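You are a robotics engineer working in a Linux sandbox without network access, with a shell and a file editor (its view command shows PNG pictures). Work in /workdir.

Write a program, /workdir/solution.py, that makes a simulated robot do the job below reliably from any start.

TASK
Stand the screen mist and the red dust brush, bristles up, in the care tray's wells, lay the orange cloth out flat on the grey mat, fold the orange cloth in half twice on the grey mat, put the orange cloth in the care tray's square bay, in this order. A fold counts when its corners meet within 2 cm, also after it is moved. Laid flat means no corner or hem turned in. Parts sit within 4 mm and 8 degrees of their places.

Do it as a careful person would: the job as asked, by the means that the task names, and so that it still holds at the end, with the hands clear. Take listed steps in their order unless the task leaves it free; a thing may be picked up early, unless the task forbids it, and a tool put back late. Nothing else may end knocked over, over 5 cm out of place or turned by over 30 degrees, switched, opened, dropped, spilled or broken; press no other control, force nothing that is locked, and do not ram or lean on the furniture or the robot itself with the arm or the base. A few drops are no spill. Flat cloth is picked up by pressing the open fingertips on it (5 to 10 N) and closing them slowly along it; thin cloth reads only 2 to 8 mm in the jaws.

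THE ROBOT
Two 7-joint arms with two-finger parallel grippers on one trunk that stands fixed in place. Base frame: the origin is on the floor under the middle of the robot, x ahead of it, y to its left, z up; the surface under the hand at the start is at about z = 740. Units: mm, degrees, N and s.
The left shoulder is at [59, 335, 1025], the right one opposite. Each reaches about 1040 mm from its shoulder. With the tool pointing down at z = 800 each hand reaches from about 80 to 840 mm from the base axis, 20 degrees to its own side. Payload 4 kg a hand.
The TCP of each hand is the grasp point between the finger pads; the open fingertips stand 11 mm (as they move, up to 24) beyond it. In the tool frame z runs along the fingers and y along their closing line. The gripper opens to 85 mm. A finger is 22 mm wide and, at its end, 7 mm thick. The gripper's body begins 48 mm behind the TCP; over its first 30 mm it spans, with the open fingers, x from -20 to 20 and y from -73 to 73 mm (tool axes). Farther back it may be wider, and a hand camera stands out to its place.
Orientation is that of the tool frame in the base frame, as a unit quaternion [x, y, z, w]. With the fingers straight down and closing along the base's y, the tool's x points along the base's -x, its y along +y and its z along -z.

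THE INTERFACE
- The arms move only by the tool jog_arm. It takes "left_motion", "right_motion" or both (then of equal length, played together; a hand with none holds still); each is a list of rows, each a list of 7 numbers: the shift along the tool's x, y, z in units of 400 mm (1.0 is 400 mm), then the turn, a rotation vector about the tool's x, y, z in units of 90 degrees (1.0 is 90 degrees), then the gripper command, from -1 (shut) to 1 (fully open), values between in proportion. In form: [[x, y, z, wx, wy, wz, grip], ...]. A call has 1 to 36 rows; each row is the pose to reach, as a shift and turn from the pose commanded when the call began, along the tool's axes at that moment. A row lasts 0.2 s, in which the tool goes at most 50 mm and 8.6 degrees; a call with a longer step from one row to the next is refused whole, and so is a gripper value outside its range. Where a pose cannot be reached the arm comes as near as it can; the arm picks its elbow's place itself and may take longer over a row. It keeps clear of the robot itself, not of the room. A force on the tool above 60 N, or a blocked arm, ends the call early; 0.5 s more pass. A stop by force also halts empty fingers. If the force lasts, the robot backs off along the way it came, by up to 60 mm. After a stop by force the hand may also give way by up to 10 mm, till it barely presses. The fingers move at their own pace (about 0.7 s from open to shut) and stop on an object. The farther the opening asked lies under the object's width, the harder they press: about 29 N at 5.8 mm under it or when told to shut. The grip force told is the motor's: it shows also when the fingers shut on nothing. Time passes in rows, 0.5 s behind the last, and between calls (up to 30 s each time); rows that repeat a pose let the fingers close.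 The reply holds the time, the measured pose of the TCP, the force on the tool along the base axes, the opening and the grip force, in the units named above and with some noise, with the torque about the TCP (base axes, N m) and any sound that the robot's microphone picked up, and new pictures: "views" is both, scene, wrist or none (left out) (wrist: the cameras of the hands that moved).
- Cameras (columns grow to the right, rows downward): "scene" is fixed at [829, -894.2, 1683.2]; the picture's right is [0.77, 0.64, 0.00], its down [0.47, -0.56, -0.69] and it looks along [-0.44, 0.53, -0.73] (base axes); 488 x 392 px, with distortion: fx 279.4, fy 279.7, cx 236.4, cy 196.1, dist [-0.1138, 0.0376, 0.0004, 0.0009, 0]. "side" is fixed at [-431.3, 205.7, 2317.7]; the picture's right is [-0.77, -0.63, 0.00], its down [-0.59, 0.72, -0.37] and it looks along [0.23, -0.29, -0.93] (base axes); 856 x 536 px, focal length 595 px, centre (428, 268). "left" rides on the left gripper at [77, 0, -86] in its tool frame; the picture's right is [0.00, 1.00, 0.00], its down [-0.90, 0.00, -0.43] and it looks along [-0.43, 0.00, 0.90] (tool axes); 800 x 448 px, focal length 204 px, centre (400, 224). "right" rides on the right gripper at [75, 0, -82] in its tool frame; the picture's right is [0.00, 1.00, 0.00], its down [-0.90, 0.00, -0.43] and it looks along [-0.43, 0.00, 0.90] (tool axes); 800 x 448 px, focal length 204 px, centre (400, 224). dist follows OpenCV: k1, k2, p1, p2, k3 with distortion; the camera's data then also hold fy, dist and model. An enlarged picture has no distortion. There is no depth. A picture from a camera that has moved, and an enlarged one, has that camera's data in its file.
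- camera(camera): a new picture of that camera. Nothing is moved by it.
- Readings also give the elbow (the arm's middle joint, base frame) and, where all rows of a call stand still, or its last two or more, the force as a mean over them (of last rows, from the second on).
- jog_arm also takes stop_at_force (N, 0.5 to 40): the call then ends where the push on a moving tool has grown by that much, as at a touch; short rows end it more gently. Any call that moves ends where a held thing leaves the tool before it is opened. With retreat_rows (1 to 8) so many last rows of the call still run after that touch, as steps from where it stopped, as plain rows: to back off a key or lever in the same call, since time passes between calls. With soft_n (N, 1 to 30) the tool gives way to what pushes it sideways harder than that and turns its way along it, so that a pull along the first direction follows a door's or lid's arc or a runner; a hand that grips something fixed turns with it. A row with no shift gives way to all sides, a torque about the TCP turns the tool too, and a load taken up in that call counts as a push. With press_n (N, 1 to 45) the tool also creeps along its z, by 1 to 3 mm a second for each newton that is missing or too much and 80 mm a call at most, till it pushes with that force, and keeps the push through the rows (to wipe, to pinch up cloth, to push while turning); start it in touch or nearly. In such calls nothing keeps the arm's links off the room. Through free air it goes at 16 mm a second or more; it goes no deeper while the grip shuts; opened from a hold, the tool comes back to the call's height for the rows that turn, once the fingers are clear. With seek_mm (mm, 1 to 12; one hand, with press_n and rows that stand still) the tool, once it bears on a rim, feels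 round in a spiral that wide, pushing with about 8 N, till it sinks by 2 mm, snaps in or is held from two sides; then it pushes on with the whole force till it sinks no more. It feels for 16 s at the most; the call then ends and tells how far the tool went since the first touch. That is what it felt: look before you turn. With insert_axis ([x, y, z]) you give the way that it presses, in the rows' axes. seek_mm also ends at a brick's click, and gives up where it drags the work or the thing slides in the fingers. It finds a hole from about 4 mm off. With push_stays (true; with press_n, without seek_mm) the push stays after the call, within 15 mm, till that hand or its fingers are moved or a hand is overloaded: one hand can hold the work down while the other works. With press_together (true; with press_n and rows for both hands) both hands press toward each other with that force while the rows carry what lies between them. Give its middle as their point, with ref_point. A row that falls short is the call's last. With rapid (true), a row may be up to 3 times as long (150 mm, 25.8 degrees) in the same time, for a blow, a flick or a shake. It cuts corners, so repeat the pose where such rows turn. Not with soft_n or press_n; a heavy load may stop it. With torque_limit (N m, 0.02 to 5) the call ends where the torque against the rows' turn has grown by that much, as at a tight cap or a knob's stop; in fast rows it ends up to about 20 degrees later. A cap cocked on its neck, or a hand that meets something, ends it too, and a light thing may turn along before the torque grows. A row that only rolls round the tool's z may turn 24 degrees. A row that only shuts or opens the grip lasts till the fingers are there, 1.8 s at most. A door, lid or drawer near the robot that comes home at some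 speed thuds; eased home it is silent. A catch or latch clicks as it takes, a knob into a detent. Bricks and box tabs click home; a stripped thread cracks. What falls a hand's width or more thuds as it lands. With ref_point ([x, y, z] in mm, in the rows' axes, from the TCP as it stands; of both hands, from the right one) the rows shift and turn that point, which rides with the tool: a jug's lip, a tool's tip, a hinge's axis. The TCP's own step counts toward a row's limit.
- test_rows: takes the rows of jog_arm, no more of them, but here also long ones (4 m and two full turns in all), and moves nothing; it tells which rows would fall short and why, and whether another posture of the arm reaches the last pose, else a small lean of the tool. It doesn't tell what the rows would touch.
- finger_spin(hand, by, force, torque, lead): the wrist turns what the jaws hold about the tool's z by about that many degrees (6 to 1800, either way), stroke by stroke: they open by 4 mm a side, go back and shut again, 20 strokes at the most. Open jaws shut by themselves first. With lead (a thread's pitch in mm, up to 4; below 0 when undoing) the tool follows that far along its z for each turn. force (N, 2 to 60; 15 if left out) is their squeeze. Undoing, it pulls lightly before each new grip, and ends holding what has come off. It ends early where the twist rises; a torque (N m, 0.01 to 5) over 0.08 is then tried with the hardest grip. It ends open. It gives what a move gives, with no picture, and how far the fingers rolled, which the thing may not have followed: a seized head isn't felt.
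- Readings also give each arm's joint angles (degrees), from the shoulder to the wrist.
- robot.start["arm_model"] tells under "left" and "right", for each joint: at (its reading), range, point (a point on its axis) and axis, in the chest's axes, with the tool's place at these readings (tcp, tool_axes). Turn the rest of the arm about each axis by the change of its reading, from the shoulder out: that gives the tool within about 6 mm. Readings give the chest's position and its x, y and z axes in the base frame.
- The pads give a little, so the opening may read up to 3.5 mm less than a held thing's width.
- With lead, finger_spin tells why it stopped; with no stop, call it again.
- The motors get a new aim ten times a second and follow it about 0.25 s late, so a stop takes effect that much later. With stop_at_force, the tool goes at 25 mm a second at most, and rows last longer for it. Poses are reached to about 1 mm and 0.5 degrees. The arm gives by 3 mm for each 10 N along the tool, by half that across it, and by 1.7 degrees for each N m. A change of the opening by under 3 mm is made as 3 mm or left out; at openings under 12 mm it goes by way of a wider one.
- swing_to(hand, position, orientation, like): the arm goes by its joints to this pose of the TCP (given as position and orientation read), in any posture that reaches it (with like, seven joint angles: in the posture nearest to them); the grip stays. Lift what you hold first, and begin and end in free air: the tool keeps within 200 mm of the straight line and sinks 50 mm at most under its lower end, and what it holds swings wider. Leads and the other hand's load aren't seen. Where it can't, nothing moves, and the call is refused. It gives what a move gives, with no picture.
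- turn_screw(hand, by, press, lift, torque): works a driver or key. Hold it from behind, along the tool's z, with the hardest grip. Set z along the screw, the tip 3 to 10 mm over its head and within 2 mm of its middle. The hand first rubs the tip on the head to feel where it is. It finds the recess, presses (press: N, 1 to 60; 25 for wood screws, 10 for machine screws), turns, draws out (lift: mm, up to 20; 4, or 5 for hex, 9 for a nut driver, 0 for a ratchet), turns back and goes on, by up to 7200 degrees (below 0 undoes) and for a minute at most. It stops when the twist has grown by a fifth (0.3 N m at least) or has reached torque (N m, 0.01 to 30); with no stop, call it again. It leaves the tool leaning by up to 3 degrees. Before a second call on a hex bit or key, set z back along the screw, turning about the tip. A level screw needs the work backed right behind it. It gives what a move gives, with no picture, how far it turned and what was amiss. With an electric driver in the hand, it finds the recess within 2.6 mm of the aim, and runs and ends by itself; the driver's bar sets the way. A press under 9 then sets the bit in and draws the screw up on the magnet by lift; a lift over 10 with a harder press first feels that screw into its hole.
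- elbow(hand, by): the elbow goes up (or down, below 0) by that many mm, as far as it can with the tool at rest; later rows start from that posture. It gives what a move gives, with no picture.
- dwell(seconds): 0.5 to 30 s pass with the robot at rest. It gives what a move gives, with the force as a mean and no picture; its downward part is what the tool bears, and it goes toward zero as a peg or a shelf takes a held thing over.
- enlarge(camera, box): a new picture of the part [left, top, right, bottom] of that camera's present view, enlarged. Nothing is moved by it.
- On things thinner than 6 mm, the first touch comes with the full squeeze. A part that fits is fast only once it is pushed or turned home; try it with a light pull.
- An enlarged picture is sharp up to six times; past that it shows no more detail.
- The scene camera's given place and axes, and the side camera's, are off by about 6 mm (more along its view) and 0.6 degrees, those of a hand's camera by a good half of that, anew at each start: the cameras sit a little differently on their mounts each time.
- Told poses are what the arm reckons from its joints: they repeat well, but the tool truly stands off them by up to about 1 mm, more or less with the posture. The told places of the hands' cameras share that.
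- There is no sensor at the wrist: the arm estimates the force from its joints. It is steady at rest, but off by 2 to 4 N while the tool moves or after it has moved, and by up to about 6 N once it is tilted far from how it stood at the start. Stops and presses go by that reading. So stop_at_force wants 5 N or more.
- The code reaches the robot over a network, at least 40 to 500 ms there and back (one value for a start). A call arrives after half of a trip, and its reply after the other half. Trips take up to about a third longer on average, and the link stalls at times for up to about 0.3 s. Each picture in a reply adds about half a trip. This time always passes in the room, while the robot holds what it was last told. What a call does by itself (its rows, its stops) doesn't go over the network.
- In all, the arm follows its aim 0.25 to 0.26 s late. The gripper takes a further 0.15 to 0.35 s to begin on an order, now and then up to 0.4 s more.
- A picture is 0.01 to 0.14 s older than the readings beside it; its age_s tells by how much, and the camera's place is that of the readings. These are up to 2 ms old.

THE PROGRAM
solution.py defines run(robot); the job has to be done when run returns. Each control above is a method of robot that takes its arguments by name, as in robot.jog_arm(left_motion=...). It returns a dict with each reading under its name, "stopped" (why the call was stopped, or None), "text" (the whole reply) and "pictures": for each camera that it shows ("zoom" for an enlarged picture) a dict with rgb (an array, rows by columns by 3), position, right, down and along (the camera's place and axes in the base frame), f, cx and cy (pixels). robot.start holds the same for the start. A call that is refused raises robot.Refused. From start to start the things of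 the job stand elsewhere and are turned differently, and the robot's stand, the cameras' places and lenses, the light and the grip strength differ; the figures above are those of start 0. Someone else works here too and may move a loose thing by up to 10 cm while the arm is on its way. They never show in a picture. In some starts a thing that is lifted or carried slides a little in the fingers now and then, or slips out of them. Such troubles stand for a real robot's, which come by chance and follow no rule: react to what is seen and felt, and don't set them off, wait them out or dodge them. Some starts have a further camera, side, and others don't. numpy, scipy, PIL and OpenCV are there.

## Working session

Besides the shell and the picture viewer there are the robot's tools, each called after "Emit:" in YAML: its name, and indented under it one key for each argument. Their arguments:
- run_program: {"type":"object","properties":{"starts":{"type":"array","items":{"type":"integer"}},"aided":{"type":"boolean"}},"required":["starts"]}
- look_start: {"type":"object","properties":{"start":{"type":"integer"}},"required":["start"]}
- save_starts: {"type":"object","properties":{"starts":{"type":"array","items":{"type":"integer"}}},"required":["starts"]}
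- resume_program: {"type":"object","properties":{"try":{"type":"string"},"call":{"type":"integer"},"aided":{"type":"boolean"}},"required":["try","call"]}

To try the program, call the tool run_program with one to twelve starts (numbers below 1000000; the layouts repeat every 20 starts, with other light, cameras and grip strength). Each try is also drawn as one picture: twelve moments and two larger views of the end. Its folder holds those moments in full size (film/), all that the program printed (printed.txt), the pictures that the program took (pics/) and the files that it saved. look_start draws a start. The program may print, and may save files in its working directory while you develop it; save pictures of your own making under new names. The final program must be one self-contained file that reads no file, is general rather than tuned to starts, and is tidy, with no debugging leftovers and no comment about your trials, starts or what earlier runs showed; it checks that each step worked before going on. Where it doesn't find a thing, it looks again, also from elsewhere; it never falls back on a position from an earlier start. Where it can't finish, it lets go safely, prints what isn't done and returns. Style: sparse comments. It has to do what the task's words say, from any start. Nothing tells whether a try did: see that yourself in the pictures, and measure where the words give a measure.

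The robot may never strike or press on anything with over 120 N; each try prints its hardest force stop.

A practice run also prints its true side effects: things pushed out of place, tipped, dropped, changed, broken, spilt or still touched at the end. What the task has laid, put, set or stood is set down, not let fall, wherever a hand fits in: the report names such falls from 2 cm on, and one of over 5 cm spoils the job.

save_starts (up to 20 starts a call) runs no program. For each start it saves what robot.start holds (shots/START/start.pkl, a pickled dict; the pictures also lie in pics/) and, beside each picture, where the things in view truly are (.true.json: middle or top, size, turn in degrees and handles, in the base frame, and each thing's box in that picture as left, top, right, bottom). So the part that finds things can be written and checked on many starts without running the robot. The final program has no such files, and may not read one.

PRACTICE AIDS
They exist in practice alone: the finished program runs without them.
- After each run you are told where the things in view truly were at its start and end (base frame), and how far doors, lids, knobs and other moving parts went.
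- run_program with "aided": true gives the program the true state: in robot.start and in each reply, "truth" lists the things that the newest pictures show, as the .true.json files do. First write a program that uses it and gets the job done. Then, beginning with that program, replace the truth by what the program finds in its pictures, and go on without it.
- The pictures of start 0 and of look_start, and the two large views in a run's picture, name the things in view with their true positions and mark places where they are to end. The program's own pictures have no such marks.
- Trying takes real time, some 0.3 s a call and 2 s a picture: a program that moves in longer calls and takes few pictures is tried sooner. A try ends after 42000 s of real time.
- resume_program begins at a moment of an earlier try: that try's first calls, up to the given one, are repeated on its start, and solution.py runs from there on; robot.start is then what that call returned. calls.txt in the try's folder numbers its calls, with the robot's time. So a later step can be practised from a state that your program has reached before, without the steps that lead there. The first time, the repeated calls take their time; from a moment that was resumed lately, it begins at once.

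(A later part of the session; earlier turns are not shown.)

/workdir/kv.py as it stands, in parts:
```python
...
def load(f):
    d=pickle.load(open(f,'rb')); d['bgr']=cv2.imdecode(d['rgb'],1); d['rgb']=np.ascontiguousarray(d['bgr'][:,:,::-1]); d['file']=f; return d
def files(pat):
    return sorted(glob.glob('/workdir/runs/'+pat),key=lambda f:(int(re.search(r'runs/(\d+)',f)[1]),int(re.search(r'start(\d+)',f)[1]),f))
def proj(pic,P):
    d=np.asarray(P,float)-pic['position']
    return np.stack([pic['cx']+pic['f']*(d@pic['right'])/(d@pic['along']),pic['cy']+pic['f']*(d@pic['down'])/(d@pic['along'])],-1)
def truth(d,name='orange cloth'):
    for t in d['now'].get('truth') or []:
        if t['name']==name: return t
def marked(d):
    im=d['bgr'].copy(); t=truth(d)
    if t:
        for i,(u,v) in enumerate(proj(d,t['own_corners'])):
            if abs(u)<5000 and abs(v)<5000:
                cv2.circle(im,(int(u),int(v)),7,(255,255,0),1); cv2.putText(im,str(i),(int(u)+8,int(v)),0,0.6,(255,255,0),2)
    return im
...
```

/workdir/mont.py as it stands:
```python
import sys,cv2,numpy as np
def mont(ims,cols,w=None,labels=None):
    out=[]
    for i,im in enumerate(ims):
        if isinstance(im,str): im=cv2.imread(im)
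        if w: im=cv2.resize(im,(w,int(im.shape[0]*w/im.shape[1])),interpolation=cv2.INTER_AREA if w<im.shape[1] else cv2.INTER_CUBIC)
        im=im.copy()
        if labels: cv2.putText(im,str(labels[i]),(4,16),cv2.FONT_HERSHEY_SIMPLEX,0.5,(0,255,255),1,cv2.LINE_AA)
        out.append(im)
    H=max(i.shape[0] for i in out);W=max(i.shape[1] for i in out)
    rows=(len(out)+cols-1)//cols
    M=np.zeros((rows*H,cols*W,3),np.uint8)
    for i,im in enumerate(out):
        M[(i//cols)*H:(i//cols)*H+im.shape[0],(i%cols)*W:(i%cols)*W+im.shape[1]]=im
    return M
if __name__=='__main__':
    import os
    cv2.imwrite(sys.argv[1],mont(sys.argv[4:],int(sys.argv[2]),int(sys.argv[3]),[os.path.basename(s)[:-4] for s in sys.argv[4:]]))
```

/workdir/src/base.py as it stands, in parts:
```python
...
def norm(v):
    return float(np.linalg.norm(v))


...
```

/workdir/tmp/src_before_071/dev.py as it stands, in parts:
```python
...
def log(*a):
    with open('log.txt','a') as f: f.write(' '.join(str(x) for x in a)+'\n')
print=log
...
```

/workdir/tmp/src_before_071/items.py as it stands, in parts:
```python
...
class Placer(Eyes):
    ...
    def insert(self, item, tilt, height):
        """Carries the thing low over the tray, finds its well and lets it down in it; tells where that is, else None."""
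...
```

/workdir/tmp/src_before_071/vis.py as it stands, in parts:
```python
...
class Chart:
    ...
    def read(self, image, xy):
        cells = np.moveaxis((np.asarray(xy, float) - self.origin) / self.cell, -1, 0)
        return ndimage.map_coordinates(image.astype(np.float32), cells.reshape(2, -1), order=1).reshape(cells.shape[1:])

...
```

```bash
cd /workdir; ls runs/071_start105/k*look_[lr]* | tail -30 | tr '\n' ' '; cat kv.py; for s in 102 104 105 112 113 114 116; do n=$(grep -n "PINCH left.*span 52" runs/071_start$s/log.txt | head -1 | cut -d: -f1); head -$n runs/071_start$s/log.txt | grep "enla look" | tail -2 | cut -c1-6 | tr '\n' ' '; echo $s; done
```

```text
runs/071_start105/k056_look_r.pkl runs/071_start105/k066_look_l.pkl runs/071_start105/k078_look_r.pkl runs/071_start105/k082_look_l.pkl runs/071_start105/k083_look_r.pkl runs/071_start105/k099_look_l.pkl runs/071_start105/k100_look_r.pkl runs/071_start105/k106_look_l.pkl runs/071_start105/k107_look_r.pkl runs/071_start105/k113_look_l.pkl runs/071_start105/k114_look_r.pkl runs/071_start105/k126_look_l.pkl runs/071_start105/k127_look_r.pkl runs/071_start105/k151_look_l.pkl runs/071_start105/k152_look_r.pkl runs/071_start105/k180_look_l.pkl runs/071_start105/k181_look_r.pkl runs/071_start105/k183_look_l.pkl runs/071_start105/k184_look_r.pkl runs/071_start105/k196_look_r.pkl runs/071_start105/k200_look_l.pkl runs/071_start105/k201_look_r.pkl runs/071_start105/k217_look_l.pkl runs/071_start105/k218_look_r.pkl runs/071_start105/k224_look_l.pkl runs/071_start105/k225_look_r.pkl runs/071_start105/k231_look_l.pkl runs/071_start105/k232_look_r.pkl runs/071_start105/k244_look_l.pkl runs/071_start105/k245_look_r.pkl import pickle,glob,cv2,numpy as np,re,sys
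from mont import mont
def load(f):
    d=pickle.load(open(f,'rb')); d['bgr']=cv2.imdecode(d['rgb'],1); d['rgb']=np.ascontiguousarray(d['bgr'][:,:,::-1]); d['file']=f; return d
def files(pat):
    return sorted(glob.glob('/workdir/runs/'+pat),key=lambda f:(int(re.search(r'runs/(\d+)',f)[1]),int(re.search(r'start(\d+)',f)[1]),f))
def proj(pic,P):
    d=np.asarray(P,float)-pic['position']
    return np.stack([pic['cx']+pic['f']*(d@pic['right'])/(d@pic['along']),pic['cy']+pic['f']*(d@pic['down'])/(d@pic['along'])],-1)
def truth(d,name='orange cloth'):
    for t in d['now'].get('truth') or []:
        if t['name']==name: return t
def marked(d):
    im=d['bgr'].copy(); t=truth(d)
    if t:
        for i,(u,v) in enumerate(proj(d,t['own_corners'])):
            if abs(u)<5000 and abs(v)<5000:
                cv2.circle(im,(int(u),int(v)),7,(255,255,0),1); cv2.putText(im,str(i),(int(u)+8,int(v)),0,0.6,(255,255,0),2)
    return im
def label(f): return re.search(r'start(\d+)',f)[1]+' '+f.split('/')[-1][1:-4]
if __name__=='__main__':
    fs=[]
    for p in sys.argv[3:]: fs+=files(p)
    if len(sys.argv)>4: fs=sorted(fs,key=lambda f:(int(re.search(r'runs/(\d+)',f)[1]),int(re.search(r'start(\d+)',f)[1]),f))
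    cv2.imwrite('/workdir/tmp/a.png',mont([marked(load(f)) for f in fs],int(sys.argv[1]),int(sys.argv[2]),[label(f) for f in fs]))
#301 N #302 N 102
#258 N #259 N 104
#151 N #152 N 105
#176 N #177 N 112
#238 N #239 N 113
#272 N #273 N 114
#308 N #309 N 116
```

```bash
cd /workdir; cat > tmp/pk.py <<'E'
import sys; sys.path.insert(0,'/workdir')
from kv import *
ims=[];labs=[]
for s,a,b in((102,302,318),(104,259,275),(105,152,168),(112,177,193),(113,239,255),(114,273,289),(116,309,325)):
    for n in(a,b):
        d=load(files(f'071_start{s}/k{n}*')[0]); c=np.array(truth(d)['centre'],float); c[2]=746
        g=np.mgrid[130:-130:390j,130:-130:390j]; P=np.stack([c[0]+g[0],c[1]+g[1],np.full_like(g[0],746)],-1)
        uv=proj(d,P).astype(np.float32); ims.append(cv2.remap(marked(d),uv[...,0],uv[...,1],cv2.INTER_CUBIC)); labs.append(f'{s} {n}')
cv2.imwrite('/workdir/tmp/a.png',mont(ims,4,390,labs))
E
python3 tmp/pk.py
```

```text
(no output)
```

View /workdir/tmp/a.png

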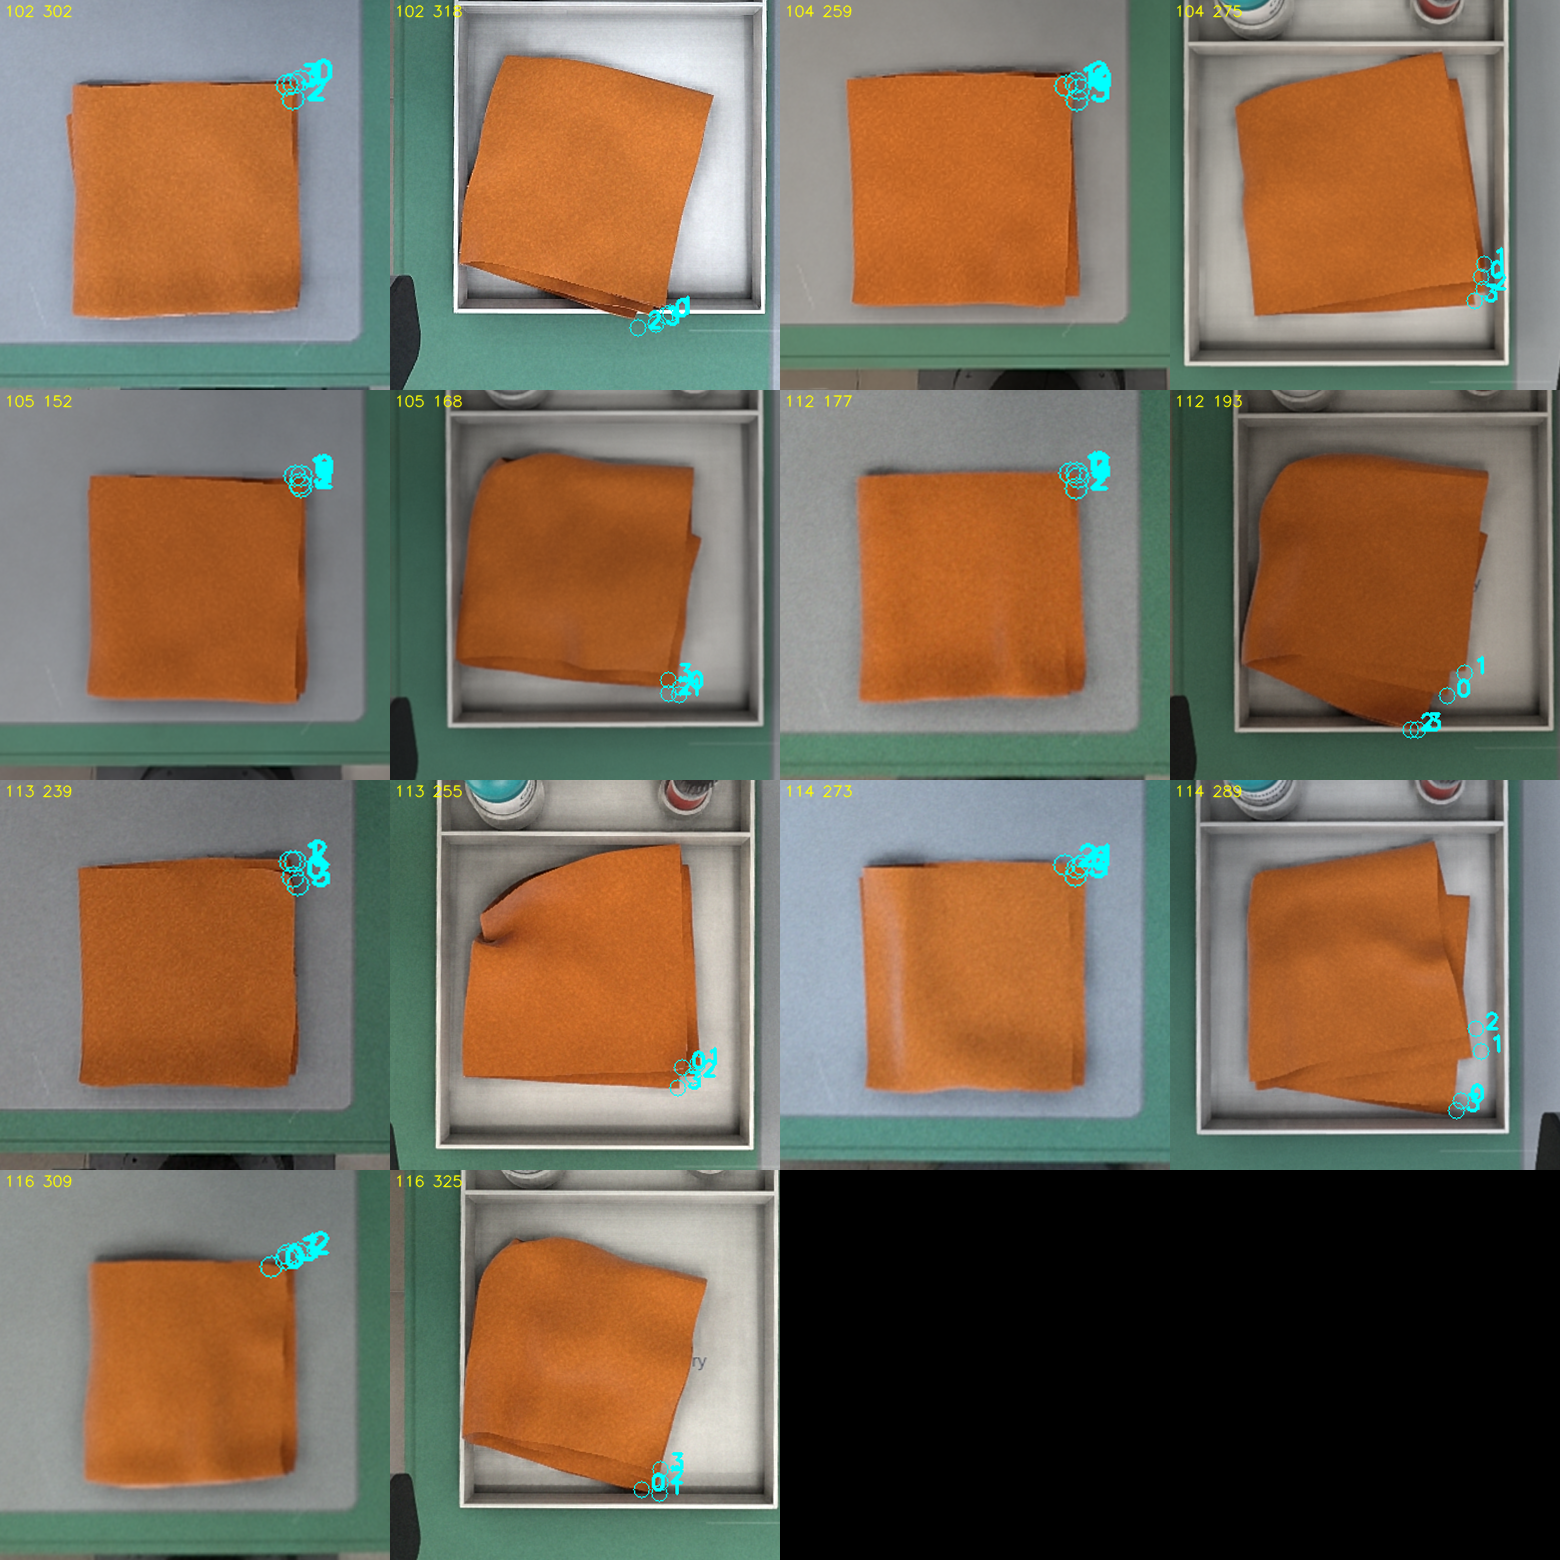

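```bash
cd /workdir; for i in 23 24 25 26 27 28; do echo "=== exp$i"; cat src/exp$i.py; done | cut -c1-220; for r in $(seq 53 69); do for d in runs/0${r}_start*; do echo -n "$d: "; grep -h "^BAY\|^VAR\|^STOW\|^SPREAD" $d/log.txt | cut -c1-70 | tr '\n' '|'; echo; done; done | grep BAY
```

```text
=== exp23

def shot(g,h,p,r=90,zs=(0,90)):
    c=Frame(p,0,(r,r)).corners()
    g.picture(h,np.vstack([lift_to(c,g.z+z) for z in zs]))
def scene(g,p,r=170):
    pic=dict(g.robot.start['pictures'].get('scene') or {})
    if not pic: return
def run(robot):
    g=resumed(robot,Folder); n=ticket(); log('TICKET',n)
    strip=g.folded(CLOTH,CLOTH/2,9)
    along,across=strip.axes
    edge=strip.world(0,-strip.half[1])
    k=Pinch(strip.world(0,strip.half[1]-5),along,46,tilt=vec(strip.angle+90,-14,0))
    rt=vec(strip.angle-90,-30,0)
    def rp(d,z,w=60,t=rt): return (at(edge+across*d,g.z+z)-to_tip(t,0),t,w)
    g.run({'left':[(at(k.start+across*70,g.z+200),k.tilt)],'right':[(at(edge-across*70,g.z+200),rt)]})
    g.run({'right':[rp(-30,50,85)]})
    g.pinch({'left':k})
    g.picture('right')
    p0=g.pos('left'); h0=g.tip('left')[2]-g.z
    for H in (40,60,80):
        inward=122-np.sqrt(122**2-(H+20)**2)
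        g.go('left',p0+UP*(H-h0)-at(across,0)*inward,step=12,hold=1)
        g.picture('right')
    g.run({'right':[(at(edge+across*10+along*0,g.z+170),vec(strip.angle-90,-15,0),85)]})
    g.picture('right')
=== exp24

def tips(g,h,r=42):
    p=g.tip(h); c=Frame(p[:2],0,(r,r*0.8)).corners()
    g.picture(h,np.vstack([lift_to(c,g.z),lift_to(c,p[2]+10)]))
def run(robot):
    g=resumed(robot,Folder); n=ticket(); log('TICKET',n)
    slide,depth,toe,pitch=[(15,7,8,-20),(11,5,8,-25),(20,10,8,-14)][n]
    strip=g.folded(CLOTH,CLOTH/2,9)
    along,across=strip.axes; A=at(across,0)
    edge=strip.world(0,-strip.half[1]); log('edge',edge.round(1))
    span=46
    t0=vec(strip.angle-90,toe,0)
    kl=Pinch(strip.world(0,strip.half[1]-5),along,span,tilt=vec(strip.angle+90,-14,0))
    kr=Pinch(edge+across*depth,along,span,tilt=vec(strip.angle-90,pitch,0))
    g.run({'left':[(at(kl.start+across*150,g.z+220),kl.tilt)],'right':[(at(edge-across*30,g.z+200),t0)]})
    g.touch_down({'right':edge+across*14},{'right':t0},{'right':span})
    tips(g,'right')
    g.run({'right':[(None,)]*5+[(g.pos('right')+A*slide,)]},step=3,press_n=6)
    tips(g,'right')
    g.run({'right':[(g.pos('right')+UP*14,),(at(kr.start,g.z+12)-to_tip(kr.tilt,span),kr.tilt),(at(kr.start,g.z+4)-to_tip(kr.tilt,span),kr.tilt)]},step=12,hold=1)
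    tips(g,'right')
    g.run({'right':[(None,)]},hold=4,press_n=9)
    tips(g,'right'); log('heel',((g.pos('right')+to_tip(kr.tilt,span))[:2]-edge)@across)
    ok=g.gather({'right':kr}); tips(g,'right'); log('right',ok)
    if not ok: return
    if not g.pinch({'left':kl}): return
    tips(g,'right')
    g.stretch(norm(g.tip('left')-g.tip('right'))+16)
    g.carry({h:[(g.pos(h)+UP*35-A*SIDE[h],)] for h in HANDS},step=15)
    g.picture('right')
    middle=g.mat.world(np.clip(520-g.mat.middle[0],-130,0),0)
    g.lay_ridge(middle,-g.mat.axes[0],strip.half[0]-span/2,85,0,13)
    g.folded(CLOTH/2,CLOTH/2,11)
=== exp25

def run(robot):
    g=resumed(robot,Folder); n=ticket(); log('TICKET',n)
    span,gap=[(50,6),(38,5)][n]
    strip=Frame((517.5,8),1.3,(149.8,74)) if '61' in g.name else g.folded(CLOTH,CLOTH/2,9)
    along,across=strip.axes; A=at(across,0)
    edge=strip.world(0,-strip.half[1])
    kl=Pinch(strip.world(0,strip.half[1]-5),along,46,tilt=vec(strip.angle+90,-22,0))
    kr=Pinch.at_hem(edge-across*gap,across,span); kr.tilt=vec(strip.angle,0,0)
    P={'left':kl,'right':kr}
    g.run({h:[(at(k.start+across*SIDE[h]*50,g.z+170),k.tilt)] for h,k in P.items()})
    ok=g.pinch(P,press=10); g.picture('right'); g.picture('left')
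    if not ok: return
    g.stretch(norm(g.tip('left')-g.tip('right'))+30)
    tips={h:(g.pos(h)+g.rot(h).apply([0,0,tip_length(0)]))[:2] for h in HANDS}
    way=-g.mat.axes[0]; hang=strip.half[0]-23; more={'left':0,'right':15}; drag=60; low=13
    middle=g.mat.world(np.clip(520-g.mat.middle[0],-130,0),0)
    half=g.mat.axes[1]*(norm(tips['left']-tips['right'])-2)/2
    ends={h:middle+half*SIDE[h]+g.mat.axes[1]*20 for h in HANDS}
    def pose(h,back,height,opening=None):
        share=np.clip(height/hang,0,1)
        return g.ridge_pose(h,ends[h]-way*(back-more[h]*(1-share)),g.z+height+more[h]*share,P[h].tilt,way,0,opening)
    g.carry({h:[g.ridge_pose(h,tips[h],g.z+hang+5+more[h],P[h].tilt,way)] for h in HANDS},step=20)
    g.carry({h:[pose(h,hang+35+drag,hang+28)] for h in HANDS},step=25,hold=1)
    g.picture('right'); g.picture('left')
    course=[(hang+25+drag,hang+3),(hang-20+0.7*drag,hang-32),(50+0.6*drag,48),(20,13+low),(0,low)]
    g.carry({h:[pose(h,*c) for c in course] for h in HANDS},step=20)
    g.picture('right')
    pr=g.pos('right')
    g.run({'left':[pose('left',-w/2,low,w) for w in range(10,51,10)]+[pose('left',-25-on,low+up,50) for on,up in((0,0),(15,20),(25,55))],
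           'right':[(pr-A*w/2,None,w) for w in range(10,51,10)]+[(pr-A*25+UP*up,None,50) for up in(0,20,55)]},step=12)
    g.grips={}
    g.folded(CLOTH/2,CLOTH/2,11)
=== exp26

def tips(g,h,r=42):
    p=g.tip(h); c=Frame(p[:2],0,(r,r*0.8)).corners()
    g.picture(h,np.vstack([lift_to(c,g.z),lift_to(c,p[2]+10)]))
def hem(g,edge,along,across):
    pic=g.picture('right',lift_to(Frame(edge,0,(50,30)).corners(),g.z))
    s=np.arange(-25,25,0.5); out=[]
    for u in(-36,-10,0,10,36):
        v=sample(pic,orange(pic['rgb'])*1.0,lift_to(edge+along*u+s[:,None]*across,g.z+1))
        out.append(float(s[np.argmax(v>0.5)]))
    log('HEM',out); return np.median(out)
def run(robot):
    g=resumed(robot,Folder); n=ticket(); log('TICKET',n)
    slide,depth,flat,pitch=[(13,5,2,-22),(16,7,2,-22),(13,5,0,-22)][n]
    strip=Frame((517.5,8),1.3,(149.8,74)) if '61' in g.name else g.folded(CLOTH,CLOTH/2,9)
    along,across=strip.axes; A=at(across,0)
    edge=strip.world(0,-strip.half[1]); span=46
    t0=vec(strip.angle-90,flat,0); t1=vec(strip.angle-90,pitch,0)
    def heel(t): return turn_of(t).apply([11,0,tip_length(span)])
    def where(): return (((g.pos('right')+heel(g.tilt('right')))[:2]-edge)@across).round(1)
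    kl=Pinch(strip.world(0,strip.half[1]-5),along,span,tilt=vec(strip.angle+90,-14,0))
    g.run({'left':[(at(kl.start+across*150,g.z+200),kl.tilt,span)],'right':[(at(edge-across*20,g.z+120),t0,span),(at(edge-across*(slide-depth),g.z+20)-heel(t0),t0)]},hold=1)
    edge=edge+across*hem(g,edge,along,across)
    g.go('right',at(edge-across*(slide-depth),g.z+4)-heel(t0),t0,step=12)
    g.run({'right':[(None,)]*5+[(g.pos('right')+A*(slide+1.5),)]},step=3,press_n=6,hold=1)
    tips(g,'right'); log('heel',where())
    g.run({'right':[(g.pos('right')+heel(t0)-heel(t1),t1)]},turn=4,hold=1,press_n=8)
    tips(g,'right'); log('heel',where())
    kr=Pinch(edge+across*depth,along,span,tilt=t1); P={'left':kl,'right':kr}
    g.touch_down({'left':kl.start},{'left':kl.tilt},{'left':span})
    g.run({h:[(None,)] for h in P},hold=4,press_n=9); log('heel',where())
    ok=g.gather(P,tidy=False); tips(g,'right')
    if not ok: return
    g.stretch(norm(g.tip('left')-g.tip('right'))+16)
    g.carry({h:[(g.pos(h)+UP*35-A*SIDE[h],)] for h in HANDS},step=15)
    g.picture('right')
    middle=g.mat.world(np.clip(520-g.mat.middle[0],-130,0),0)
    g.lay_ridge(middle,-g.mat.axes[0],strip.half[0]-span/2,85,0,13)
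    g.folded(CLOTH/2,CLOTH/2,11)
=== exp27

def tips(g,h,r=42):
    p=g.tip(h); c=Frame(p[:2],0,(r,r*0.8)).corners()
    g.picture(h,np.vstack([lift_to(c,g.z),lift_to(c,p[2]+10)]))
def hem(g,edge,along,across):
    pic=g.picture('right',lift_to(Frame(edge,0,(50,30)).corners(),g.z))
    s=np.arange(-25,25,0.5); out=[]
    for u in(-36,-10,0,10,36):
        v=sample(pic,orange(pic['rgb'])*1.0,lift_to(edge+along*u+s[:,None]*across,g.z+1))
        out.append(float(s[np.argmax(v>0.5)]))
    log('HEM',out); return np.median(out)
def run(robot):
    g=resumed(robot,Folder); n=ticket(); log('TICKET',n)
    slide,depth,flat,pitch=[(13,5,2,-22),(16,7,2,-22),(13,5,0,-22)][n]
    strip=Frame((517.5,8),1.3,(149.8,74)) if '61' in g.name else g.folded(CLOTH,CLOTH/2,9)
    along,across=strip.axes; A=at(across,0)
    edge=strip.world(0,-strip.half[1]); span=46
    t0=vec(strip.angle-90,flat,0); t1=vec(strip.angle-90,pitch,0)
    def heel(t): return turn_of(t).apply([11,0,tip_length(span)])
    def where(): return (((g.pos('right')+heel(g.tilt('right')))[:2]-edge)@across).round(1)
    kl=Pinch(strip.world(0,strip.half[1]-5),along,span,tilt=vec(strip.angle+90,-14,0))
    g.run({'left':[(at(kl.start+across*150,g.z+200),kl.tilt,span)],'right':[(at(edge-across*20,g.z+120),t0,span),(at(edge-across*(slide-depth),g.z+20)-heel(t0),t0)]},hold=1)
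    edge=edge+across*hem(g,edge,along,across)
    g.go('right',at(edge-across*(slide-depth),g.z+4)-heel(t0),t0,step=12)
    g.run({'right':[(None,)]*5+[(g.pos('right')+A*(slide+1.5),)]},step=3,press_n=6,hold=1)
    log('heel',where())
    g.run({'right':[(g.pos('right')+heel(t0)-heel(t1),t1)]},turn=4,hold=1,press_n=8)
    log('heel',where())
    kr=Pinch(edge+across*depth,along,span,tilt=t1); P={'left':kl,'right':kr}
    g.touch_down({'left':kl.start},{'left':kl.tilt},{'left':span})
    g.run({h:[(None,)] for h in P},hold=4,press_n=9); log('heel',where())
    tips(g,'left')
    for ws in([40,34,28],[22,17]):
        g.run({h:[(None,None,w) for w in ws] for h in P},hold=1,press_n=8); tips(g,'left')
    tips(g,'right')
    g.run({h:[(g.pos(h)+UP*2.5,),(None,None,0)] for h in P},hold=3); tips(g,'left'); tips(g,'right')
    g.grips=dict(P)
    g.run({h:[(g.pos(h)+UP*20,)] for h in P},step=10,hold=1); tips(g,'left')
    g.stretch(norm(g.tip('left')-g.tip('right'))+16)
    g.carry({h:[(g.pos(h)+UP*35-A*SIDE[h],)] for h in HANDS},step=15)
    g.picture('right')
    middle=g.mat.world(np.clip(520-g.mat.middle[0],-130,0),0)
    g.lay_ridge(middle,-g.mat.axes[0],strip.half[0]-15,85,0,13)
    g.folded(CLOTH/2,CLOTH/2,11)
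=== exp28

def tips(g,h,r=42):
    p=g.tip(h); c=Frame(p[:2],0,(r,r*0.8)).corners()
    g.picture(h,np.vstack([lift_to(c,g.z),lift_to(c,p[2]+10)]))
def hem(g,h,edge,along,inward):
    pic=g.picture(h,lift_to(Frame(edge,0,(50,30)).corners(),g.z))
    s=np.arange(-25,25,0.5); out=[]
    for u in(-36,-10,0,10,36):
        v=sample(pic,orange(pic['rgb'])*1.0,lift_to(edge+along*u+s[:,None]*inward,g.z+1))
        out.append(float(s[np.argmax(v>0.5)]))
    log('HEM',h,out); return edge+inward*np.median(out)
def run(robot):
    g=resumed(robot,Folder); n=ticket(); log('TICKET',n)
    slide,depth,ld,lp,press,ease=[(12,4,-4,-14,7,0),(12,4,-4,-14,7,1),(12,4,-8,-5,7,0)][n]
    strip=Frame((517.5,8),1.3,(149.8,74)) if '61' in g.name else g.folded(CLOTH,CLOTH/2,9)
    along,across=strip.axes; A=at(across,0)
    edge=strip.world(0,-strip.half[1]); crease=strip.world(0,strip.half[1]); span=46
    t0=vec(strip.angle-90,2,0); t1=vec(strip.angle-90,-22,0); tl=vec(strip.angle+90,lp,0)
    def heel(t): return turn_of(t).apply([11,0,tip_length(span)])
    def where(h,e): return (((g.pos(h)+heel(g.tilt(h)))[:2]-e)@across*-SIDE[h]).round(1)
    g.run({'left':[(at(crease+across*150,g.z+200),tl,span)],'right':[(at(edge-across*20,g.z+120),t0,span),(at(edge-across*(slide-depth),g.z+20)-heel(t0),t0)]},hold=1)
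    edge=hem(g,'right',edge,along,across)
    g.go('right',at(edge-across*(slide-depth),g.z+4)-heel(t0),t0,step=12)
    g.run({'right':[(None,)]*5+[(g.pos('right')+A*(slide+1.5),)]},step=3,press_n=6,hold=1)
    g.run({'right':[(g.pos('right')+heel(t0)-heel(t1),t1)]},turn=4,hold=1,press_n=8)
    g.run({'left':[(at(crease+across*20,g.z+80)-heel(tl),),(at(crease,g.z+20)-heel(tl),)]},hold=1)
    crease=hem(g,'left',crease,along,-across)
    P={'left':Pinch(crease-across*ld,along,span,tilt=tl),'right':Pinch(edge+across*depth,along,span,tilt=t1)}
    g.go('left',at(P['left'].start,g.z+4)-heel(tl),step=12)
    g.run({h:[(None,)] for h in P},hold=4,press_n=press); log('heel',where('left',crease),where('right',edge))
    tips(g,'left')
    g.run({h:[(None,None,w) for w in (40,34,28,22,17)] for h in P},hold=1,press_n=press); tips(g,'left'); tips(g,'right')
    if ease: g.run({h:[(g.pos(h)+UP*4,),(None,None,0)] for h in P},hold=3)
    else: g.run({h:[(None,None,w) for w in (11,5,0)] for h in P},hold=2,press_n=press)
    g.grips=dict(P)
    g.run({h:[(g.pos(h)+UP*20,)] for h in P},step=10,hold=1); tips(g,'left'); tips(g,'right')
    g.stretch(norm(g.tip('left')-g.tip('right'))+16)
    g.carry({h:[(g.pos(h)+UP*35-A*SIDE[h],)] for h in HANDS},step=15)
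    g.picture('right'); g.picture('left')
    middle=g.mat.world(np.clip(520-g.mat.middle[0],-130,0),0)
    g.lay_ridge(middle,-g.mat.axes[0],strip.half[0]-20,85,0,13)
    g.folded(CLOTH/2,CLOTH/2,11)
runs/065_start61: BAY [15.9 26.2] 29.1 [-8, -25] spread 65 [[65, -87, 12], [13, -107, 34|
runs/066_start61: BAY [92.6 36.4] 88.9 [27, -60] spread 218 [[-77, -72, 2], [-66, -100, |
runs/067_start61: BAY [ 3.1 61.8] 51.1 [10, -61] spread 131 [[66, -78, 16], [-22, -173, |
runs/068_start61: BAY [6.9 2.1] 14.5 [14, -19] spread 20 [[-40, -93, 22], [-50, -95, 15]|grep: runs/053_start*/log.txt: No such file or directory
```

```bash
cd /workdir; for i in 29 30 31 32; do echo "=== exp$i"; cat src/exp$i.py; done | cut -c1-220; for r in 065 066 067; do grep "^#" runs/${r}_start61/log.txt | tail -22 | grep jog | cut -c1-230 | sed 's/ F\[[^]]*\]//g; s/jog_ //'; echo; done | tail -50
```

```text
=== exp29

def run(robot):
    g=resumed(robot,Folder)
    strip=Frame((517.5,8),1.3,(149.8,74)) if '61' in g.name else g.folded(CLOTH,CLOTH/2,9)
    if g.fold_again(strip,46,5.5):
        packet=g.folded(CLOTH/2,CLOTH/2,11)
        if packet:
            g.tray=Frame((536.7,313.8),0,TRAY_HALF)
            if g.stow(packet,Frame(g.tray.world(BAY,0),0),52): g.in_bay()
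=== exp30

def tips(g,h,r=42):
    p=g.tip(h); c=Frame(p[:2],0,(r,r*0.8)).corners()
    g.picture(h,np.vstack([lift_to(c,g.z),lift_to(c,p[2]+10)]))
def gather(self,pinches,press=9,tidy=True):
    if len(pinches)==1: return Hands.gather(self,pinches,press,tidy)
    for ws in ((70,64,58,52),(46,40,34,28,22,17),(11,5,0)):
        self.run({h:[(None,None,w) for w in ws] for h in HANDS},hold=1,press_n=9); tips(self,'left')
    self.grips=dict(pinches)
    self.run({h:[(self.pos(h)+UP*20,)] for h in HANDS},step=10,hold=1); tips(self,'left'); tips(self,'right')
    return all(self.holds(h) for h in HANDS)
Folder.gather=gather
def run(robot):
    g=resumed(robot,Folder)
    strip=Frame((517.5,8),1.3,(149.8,74)) if '61' in g.name else g.folded(CLOTH,CLOTH/2,9)
    if g.fold_again(strip,76,5.5):
        packet=g.folded(CLOTH/2,CLOTH/2,11)
        if packet:
            g.tray=Frame((536.7,313.8),0,TRAY_HALF)
            if g.stow(packet,Frame(g.tray.world(BAY,0),0),52): g.in_bay()
=== exp31

def tips(g,h,r=42):
    p=g.tip(h); c=Frame(p[:2],0,(r,r*0.8)).corners()
    g.picture(h,np.vstack([lift_to(c,g.z),lift_to(c,p[2]+10)]))
def run(robot):
    g=resumed(robot,Folder); n=ticket(); log('TICKET',n)
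    inset,stop,shift,lp=[(-1,0,0,-2),(2,0,0,-2),(-4,0,0,1)][n]
    strip=Frame((517.5,8),1.3,(149.8,74)); along,across=strip.axes; A=at(across,0); span=46
    edge=strip.world(0,-74); crease=strip.world(0,74+2.5)
    tl=vec(strip.angle+90,lp,0)
    if g.pos('right')[2]>800:
        g.run({"left": [(at(strip.world(0, 224), g.z + 200), tl, span)],"right": [(at(strip.world(0, -94), g.z + 120), vec(strip.angle - 90, 2, 0), span)]})
        g.bare_lower_layer(strip,span,5.5)
    g.opening=dict.fromkeys(HANDS,span)
    P={'left':Pinch(crease,along,span,tilt=tl),'right':Pinch(edge+across*5.5,along,span,tilt=vec(strip.angle-90,-22,0))}
    g.run({'left':[(at(crease+across*o,g.z+u)-to_heel(tl,span),) for o,u in((20,80),(-inset,20))]})
    g.go('left',at(crease+across*(-inset),g.z+4)-to_heel(tl,span),step=12)
    g.run({h:[(None,)] for h in HANDS},hold=4,press_n=7)
    ws=[w for w in (40,34,28,23,18,12,6,0) if w>=stop]
    for ws in ((40,34,28,23,18),(12,6,0)):
        g.run({h:[(None,None,w) for w in ws] for h in HANDS},hold=1,press_n=8); tips(g,'left')
    if shift:
        p=g.pos('left')
        g.run({'left':[(p+UP*7,),(p+UP*7+A*shift,),(p+UP*3+A*shift,)]},step=5,hold=1); tips(g,'left')
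        g.run({h:[(None,None,w) for w in (12,6,0)] for h in HANDS},hold=2,press_n=5); tips(g,'left')
    g.grips=dict(P)
    g.run({h:[(g.pos(h)+UP*20,)] for h in HANDS},step=10,hold=1); tips(g,'left'); tips(g,'right')
    if not all(g.holds(h) for h in HANDS): return
    g.stretch(norm(g.tip('left')-g.tip('right'))+16)
    g.carry({h:[(g.pos(h)+UP*35-A*SIDE[h],)] for h in HANDS},step=15)
    c=corners_now(g); skew=(c[0,1]+c[3,1]-c[1,1]-c[2,1])/2-3.5; log('SKEW',skew)
    if abs(skew)>8: return
    g.lay_ridge(g.mat.world(0,0),-g.mat.axes[0],strip.half[0]-20,85,0,13)
    packet=g.folded(CLOTH/2,CLOTH/2,11)
    if packet:
        g.tray=Frame((536.7,313.8),0,TRAY_HALF)
        if g.stow(packet,Frame(g.tray.world(BAY,0),0),52): g.in_bay()
=== exp32

def run(robot):
    g=resumed(robot,Folder); n=ticket(); log('TICKET',n)
    span,share,press=[(52,1.0,9),(52,1.1,9),(66,1.05,8)][n]
    packet=g.folded(CLOTH/2,CLOTH/2,11)
    g.tray=Frame((536.7,313.8),0,TRAY_HALF)
    if g.stow(packet,Frame(g.tray.world(BAY,0),0),span,share,press): g.in_bay()
#11 290.0s/257 stretch | l [516,75,782] [92,-14,0] w1.9 | r [519,-61,783] [-88,-22,0] w3.0 C[[645,-55,743],[395,-61,745],[390,-62,741],[647,-55,742]] 0.44 STOP stopped in row 5 (left hand): the force on t
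#12 291.3s/279 carry | l [516,75,817] [92,-14,0] w1.9 | r [519,-61,818] [-88,-22,0] w3.0 C[[631,-60,742],[411,-64,743],[406,-65,741],[632,-61,742]] 0.41
#13 293.1s/309 carry<lay_ridge | l [516,70,900] [91,-2,0] w1.9 | r [519,-60,902] [-89,-22,0] w3.0 C[[532,-56,754],[504,-63,757],[511,-61,746],[527,-54,747]] 0.09
#14 296.0s/354 carry<lay_down | l [762,65,922] [90,-2,-12] w1.9 | r [766,-65,926] [-89,-22,6] w3.0 C[[767,-60,780],[753,-69,782],[759,-69,771],[764,-56,770]] 0.09
#15 300.3s/422 carry<lay_down | l [518,65,780] [90,-2,0] w2.2 | r [517,-66,780] [-90,-22,0] w3.0 C[[642,-64,745],[627,-66,741],[639,-66,741],[643,-63,745]] 0.23
#16 303.6s/446 lay_down<lay_ridge | l [467,66,828] [90,-2,0] w50.0 | r [469,-65,833] [-90,-22,0] w50.3 C[[641,-64,744],[626,-67,741],[638,-66,741],[643,-63,744]] 0.26
#17 307.1s/455 look<_lk | l [428,143,1062] [0,8,0] w85.1 | r [430,-187,1061] [0,8,0] w85.1 C[[641,-64,744],[626,-67,741],[638,-66,741],[643,-63,744]] 0.26
#20 309.2s/463 stow | r [470,-260,1069] [0,12,0] w85.1 C[[641,-64,744],[626,-67,741],[638,-66,741],[643,-63,744]] 0.26
#21 311.3s/468 touch_down<pinch | l [515,64,810] [45,0,0] w52.2 C[[641,-64,744],[626,-67,741],[638,-66,741],[643,-63,744]] 0.26
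#22 312.6s/474 touch_down<pinch | l [515,64,767] [45,0,0] w52.2 C[[641,-64,744],[626,-67,741],[638,-66,741],[643,-63,744]] 0.26
#23 314.3s/492 pinch<stow | l [517,62,761] [45,0,-1] w52.9 T-0.52 r-1.0 C[[641,-64,744],[626,-67,741],[638,-66,741],[643,-63,744]] 0.26
#24 317.4s/542 gather<pinch | l [533,46,766] [45,0,0] w4.8 T-0.30 r-0.4 C[[641,-65,745],[626,-67,741],[638,-66,741],[643,-64,745]] 0.24
#25 319.2s/568 gather<pinch | l [533,45,781] [45,0,-1] w3.0 C[[642,-65,745],[626,-67,741],[638,-66,741],[644,-64,745]] 0.23
#26 322.1s/603 carry<stow | l [533,45,946] [45,0,0] w3.0 C[[565,3,770],[497,20,755],[510,19,746],[547,27,755]] 0.11
#27 324.6s/629 carry<lay_down | l [594,226,975] [45,0,0] w3.0 C[[629,183,800],[559,195,785],[573,192,775],[613,206,785]] 0.11
#28 328.7s/676 carry<lay_down | l [460,358,780] [45,0,-30] w3.0 C[[570,227,755],[518,208,780],[542,213,781],[573,223,749]] 0.27
#29 331.8s/693 lay_down<stow | l [430,389,841] [45,0,-30] w40.3 C[[571,227,756],[519,207,778],[541,213,780],[574,225,748]] 0.28
#30 334.7s/698 in_bay | l [476,314,1002] [0,20,0] w84.7 C[[571,227,756],[519,207,778],[541,213,780],[574,225,748]] 0.28

#1 308.4s/343 look<_lk | l [428,143,1061] [0,8,0] w85.1 | r [429,-187,1061] [0,8,0] w85.1 C[[641,-64,744],[626,-67,741],[638,-66,741],[643,-63,744]] 0.26
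#4 311.2s/353 stow | r [469,-259,1070] [0,12,0] w85.1 C[[641,-64,744],[626,-67,741],[638,-66,741],[643,-63,744]] 0.26
#5 314.7s/360 touch_down<pinch | l [519,3,812] [90,0,0] w50.0 C[[641,-64,744],[626,-67,741],[638,-66,741],[643,-63,744]] 0.26
#6 316.0s/365 touch_down<pinch | l [518,3,766] [90,0,0] w50.0 C[[641,-64,744],[626,-67,741],[638,-66,741],[643,-63,744]] 0.26
#7 317.7s/388 pinch<stow | l [520,3,763] [90,0,0] w50.7 T-0.39 r-0.2 C[[641,-64,745],[626,-67,741],[638,-66,741],[643,-63,744]] 0.26
#8 321.4s/451 gather<pinch | l [544,1,769] [90,0,0] w1.9 T-0.10 r0.3 C[[653,-66,743],[629,-68,741],[646,-67,741],[654,-66,742]] 0.24
#9 322.7s/474 gather<pinch | l [546,3,785] [90,0,0] w1.5 C[[653,-66,743],[629,-68,741],[645,-67,741],[654,-66,742]] 0.23
#11 325.5s/513 carry<stow | l [596,4,905] [90,0,0] w1.5 C[[620,-68,774],[581,-62,741],[632,-57,741],[637,-53,743]] 0.13
#12 329.0s/548 carry<lay_down | l [511,188,877] [0,0,0] w1.9 C[[438,156,747],[451,120,741],[606,11,742],[588,22,750]] 0.27
#13 332.3s/583 carry<lay_down | l [510,358,778] [0,0,-30] w1.9 C[[429,242,746],[440,214,771],[609,119,741],[556,144,741]] 0.36
#14 335.4s/596 lay_down<stow | l [510,402,843] [0,0,-30] w40.3 C[[429,242,746],[440,214,771],[609,119,741],[555,144,741]] 0.37
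#15 338.5s/604 in_bay | l [475,313,999] [0,20,0] w84.7 C[[429,242,746],[440,214,771],[609,119,741],[555,144,741]] 0.37

#1 308.4s/15 look<_lk | l [428,143,1061] [0,8,0] w85.1 | r [429,-187,1061] [0,8,0] w85.1 C[[641,-64,744],[626,-67,741],[638,-66,741],[643,-63,744]] 0.26
#4 310.6s/24 stow | r [470,-261,1070] [0,12,0] w85.1 C[[641,-64,744],[626,-67,741],[638,-66,741],[643,-63,744]] 0.26
#5 312.9s/30 touch_down<pinch | l [570,60,811] [0,0,0] w52.2 C[[641,-64,744],[626,-67,741],[638,-66,741],[643,-63,744]] 0.26
#6 314.2s/37 touch_down<pinch | l [570,59,766] [0,0,0] w52.2 C[[641,-64,744],[626,-67,741],[638,-66,741],[643,-63,744]] 0.26
#7 315.9s/60 pinch<stow | l [570,57,762] [0,0,-1] w52.9 T-0.39 r-0.7 C[[641,-64,744],[626,-67,741],[638,-66,741],[643,-63,744]] 0.26
#8 319.0s/124 gather<pinch | l [572,35,766] [0,0,0] w5.9 T-0.34 r-0.0 C[[638,-72,745],[626,-67,741],[638,-66,741],[643,-64,746]] 0.25
#9 320.3s/149 gather<pinch | l [570,33,781] [0,0,0] w4.4 C[[630,-80,744],[626,-67,741],[638,-66,741],[640,-68,746]] 0.26
#11 323.4s/202 carry<stow | l [505,159,804] [0,0,0] w4.4 C[[589,71,743],[558,-30,741],[563,-27,742],[595,75,743]] 0.26
#12 324.9s/225 carry<stow | l [506,200,832] [0,0,0] w4.4 C[[578,114,743],[528,13,741],[533,15,741],[584,118,744]] 0.25
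#13 326.2s/243 carry<stow | l [506,243,831] [0,0,0] w4.4 C[[574,151,743],[512,52,741],[518,53,741],[580,156,744]] 0.26
#14 327.5s/265 carry<lay_down | l [506,272,821] [0,0,-6] w4.8 C[[573,169,744],[502,71,741],[507,72,741],[577,170,744]] 0.27
#15 329.5s/300 carry<lay_down | l [505,356,778] [0,0,-30] w4.4 C[[572,235,761],[484,140,741],[490,142,742],[574,235,760]] 0.27
#16 332.7s/324 lay_down<stow | l [505,401,842] [0,0,-30] w40.3 C[[572,236,760],[484,141,741],[490,142,742],[574,235,759]] 0.28
#17 335.8s/334 in_bay | l [475,314,1000] [0,20,0] w85.1 C[[572,236,760],[484,141,741],[490,142,742],[574,235,759]] 0.28
```

```bash
cd /workdir; cat > tmp/f2.py <<'E'
import re,glob,sys,numpy as np,ast
def C(l): return np.array(ast.literal_eval(re.search(r' C(\[\[.*\]\])',l)[1]),float)
for d in sorted(sum([glob.glob(f'runs/{r}_start*') for r in sys.argv[1:]],[])):
    L=open(d+'/log.txt').read().split('\n')
    for i,l in enumerate(L):
        if l.startswith('>> fold_again True'):
            B=[x for x in L[i-30:i] if x.startswith('#') and ' C[[' in x]
            g=[x for x in B if 'gather<fold_again' in x][-1]; c0=C([x for x in B if 'bare_lower' in x][0])
            far=np.argsort(-c0[:,0]); f,n=far[:2],far[2:]
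            cN=C(B[-1]); f=f[np.argsort(cN[f,2])]; n=n[np.argsort(cN[n,2])]; o=np.r_[f,n]
            def rel(c): 
                c=c[o]; return str(np.c_[c[:,:2]-c[:,:2].mean(0),c[:,2]-740].round().astype(int).tolist()).replace(' ','')+' sp%d'%max(np.linalg.norm(a-b) for a in c for b in c)
            m=re.findall(r'\| [lr] (\S+) \S+ (w\S+)',g); pl,pr=[np.array(ast.literal_eval(x[0])) for x in m]
            ax=c0[f].mean(0)-c0[n].mean(0); ax/=np.linalg.norm(ax); mid=c0.mean(0)
            print(d[5:],[x for x in L if x.startswith('VAR')][0][4:],m[0][1],m[1][1],'grip off l %.0f r %.0f'%((pl-mid)[:2]@ax[:2],(pr-mid)[:2]@ax[:2]),'before f',(c0[f[1]]-c0[f[0]]).astype(int)[:2],'n',(c0[n[1]]-c0[n[0]]).astype(int)[:2])
            print('     hang',rel(C(B[-3])),' down',rel(C(B[-2])),' free',rel(cN))
E
python3 tmp/f2.py 070 071
```

```text
070_start84 [25] [0] w2.0 w2.8 grip off l -3 r -1 before f [-1 -1] n [1 0]
     hang [[6,-2,25],[6,0,28],[-8,4,31],[-4,-2,24]] sp17  down [[4,-2,3],[1,-2,4],[-7,4,1],[1,0,2]] sp12  free [[4,-2,3],[1,-2,4],[-7,3,1],[1,0,2]] sp12
070_start85 [25] [0] w1.9 w2.9 grip off l 1 r 3 before f [ 7 -4] n [-3  4]
     hang [[6,4,30],[10,7,30],[-10,-1,34],[-6,-11,29]] sp23  down [[3,1,2],[3,1,3],[-5,3,1],[-2,-6,1]] sp9  free [[3,2,2],[4,0,3],[-4,4,1],[-2,-6,1]] sp9
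070_start87 [8] [3] w2.0 w3.2 grip off l 5 r 6 before f [-1 -1] n [-1 -1]
     hang [[1,-3,26],[7,1,30],[-3,2,24],[-4,0,30]] sp11  down [[3,-3,1],[2,0,3],[4,5,1],[-8,-1,1]] sp13  free [[2,-2,1],[2,0,3],[4,4,1],[-8,-2,1]] sp13
070_start88 [25] [0] w1.9 w1.6 grip off l -0 r -0 before f [3 1] n [-3  0]
     hang [[25,-11,80],[14,-6,39],[-16,8,28],[-24,9,29]] sp73  down [[-28,-4,3],[7,-8,6],[13,7,1],[8,5,1]] sp42  free [[-28,-5,3],[7,-8,6],[12,7,1],[8,6,1]] sp41
070_start91 [25] [0] w1.6 w2.6 grip off l 0 r 1 before f [2 1] n [-3  3]
     hang [[-7,-1,30],[33,11,37],[-15,8,37],[-12,-17,30]] sp53  down [[4,-2,3],[-1,8,11],[-6,8,1],[4,-14,2]] sp24  free [[4,-2,3],[-1,7,12],[-6,8,1],[4,-13,2]] sp23
071_start102 [8] [3] w2.6 w3.5 grip off l 4 r 3 before f [ 1 -1] n [-1  2]
     hang [[7,-4,23],[8,1,28],[-11,1,28],[-3,2,23]] sp19  down [[4,-4,1],[2,0,6],[-8,0,1],[1,4,1]] sp13  free [[4,-4,1],[2,0,6],[-8,0,1],[1,4,1]] sp13
071_start103 [25] [0] w1.7 w3.6 grip off l -1 r -1 before f [-6  0] n [3 0]
     hang [[3,-9,23],[5,6,30],[-6,6,29],[-2,-3,21]] sp18  down [[3,-10,1],[-2,-1,3],[-4,6,1],[4,6,2]] sp17  free [[3,-10,1],[-2,-1,3],[-4,6,1],[4,6,2]] sp17
071_start104 [25] [0] w1.9 w3.1 grip off l 5 r 3 before f [-1  5] n [1 0]
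     hang [[15,-4,39],[3,7,32],[-9,1,37],[-8,-3,28]] sp25  down [[0,-3,9],[2,5,11],[-7,-1,1],[4,-1,2]] sp14  free [[0,-3,9],[2,5,11],[-7,-1,1],[4,-1,2]] sp14
071_start105 [25] [0] w2.3 w2.9 grip off l 2 r 2 before f [-1 -2] n [1 1]
     hang [[1,0,27],[5,2,37],[-6,-2,32],[0,0,26]] sp12  down [[3,-2,2],[-2,0,8],[-5,-1,1],[3,2,1]] sp8  free [[3,-1,3],[-2,0,7],[-4,-1,1],[3,3,2]] sp8
071_start105 [25] [0] w2.3 w3.2 grip off l 5 r 2 before f [-7 -3] n [-2  0]
     hang [[-2,0,25],[9,4,32],[-3,-4,24],[-3,0,29]] sp16  down [[4,-4,2],[-2,3,3],[2,1,1],[-4,0,1]] sp9  free [[3,-4,2],[-2,3,3],[3,1,1],[-4,-1,1]] sp8
071_start112 [8] [3] w2.8 w3.2 grip off l 5 r 5 before f [-2 -3] n [ 1 -1]
     hang [[0,-1,28],[15,6,37],[-11,0,31],[-5,-4,27]] sp27  down [[4,-1,4],[3,3,5],[-6,-1,1],[0,-2,2]] sp10  free [[3,-1,4],[3,3,5],[-7,-1,1],[0,-2,2]] sp11
071_start113 [25] [0] w2.5 w2.5 grip off l 3 r 3 before f [-4  1] n [-1 -1]
     hang [[8,4,24],[30,6,44],[-20,-5,38],[-17,-4,22]] sp52  down [[7,1,14],[-4,0,20],[-9,-2,1],[6,0,1]] sp21  free [[6,2,15],[-4,0,20],[-9,-2,1],[6,0,1]] sp21
071_start114 [25] [0] w2.1 w3.1 grip off l -2 r -1 before f [1 0] n [ 1 -1]
     hang [[-2,-3,29],[16,16,33],[-9,-3,32],[-4,-11,30]] sp33  down [[2,-6,3],[2,8,4],[-5,0,1],[0,-2,2]] sp14  free [[2,-5,2],[2,7,4],[-5,0,1],[0,-2,2]] sp12
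071_start116 [8] [3] w2.3 w2.3 grip off l 4 r 4 before f [-4  3] n [-1  0]
     hang [[1,-10,24],[20,4,32],[-20,10,30],[-2,-4,24]] sp40  down [[4,-7,2],[-1,-1,12],[-6,10,1],[3,-1,1]] sp19  free [[4,-8,2],[-1,-1,12],[-6,10,1],[3,-1,1]] sp20
071_start86 [25] [0] w1.4 w2.5 grip off l 1 r 1 before f [ 4 -1] n [-4  2]
     hang [[-5,4,32],[15,10,29],[-10,0,31],[-1,-14,26]] sp29  down [[4,1,1],[2,8,5],[-8,2,1],[1,-11,2]] sp19  free [[4,2,1],[0,7,5],[-8,2,1],[2,-11,2]] sp18
071_start89 [8] [3] w0.8 w2.4 grip off l 4 r 3 before f [2 0] n [-5  3]
     hang [[4,3,27],[20,18,31],[-24,-7,44],[2,-14,27]] sp52  down [[6,-2,3],[2,11,7],[-10,-1,1],[2,-9,2]] sp20  free [[6,-2,3],[3,10,6],[-11,0,1],[2,-8,3]] sp18
```

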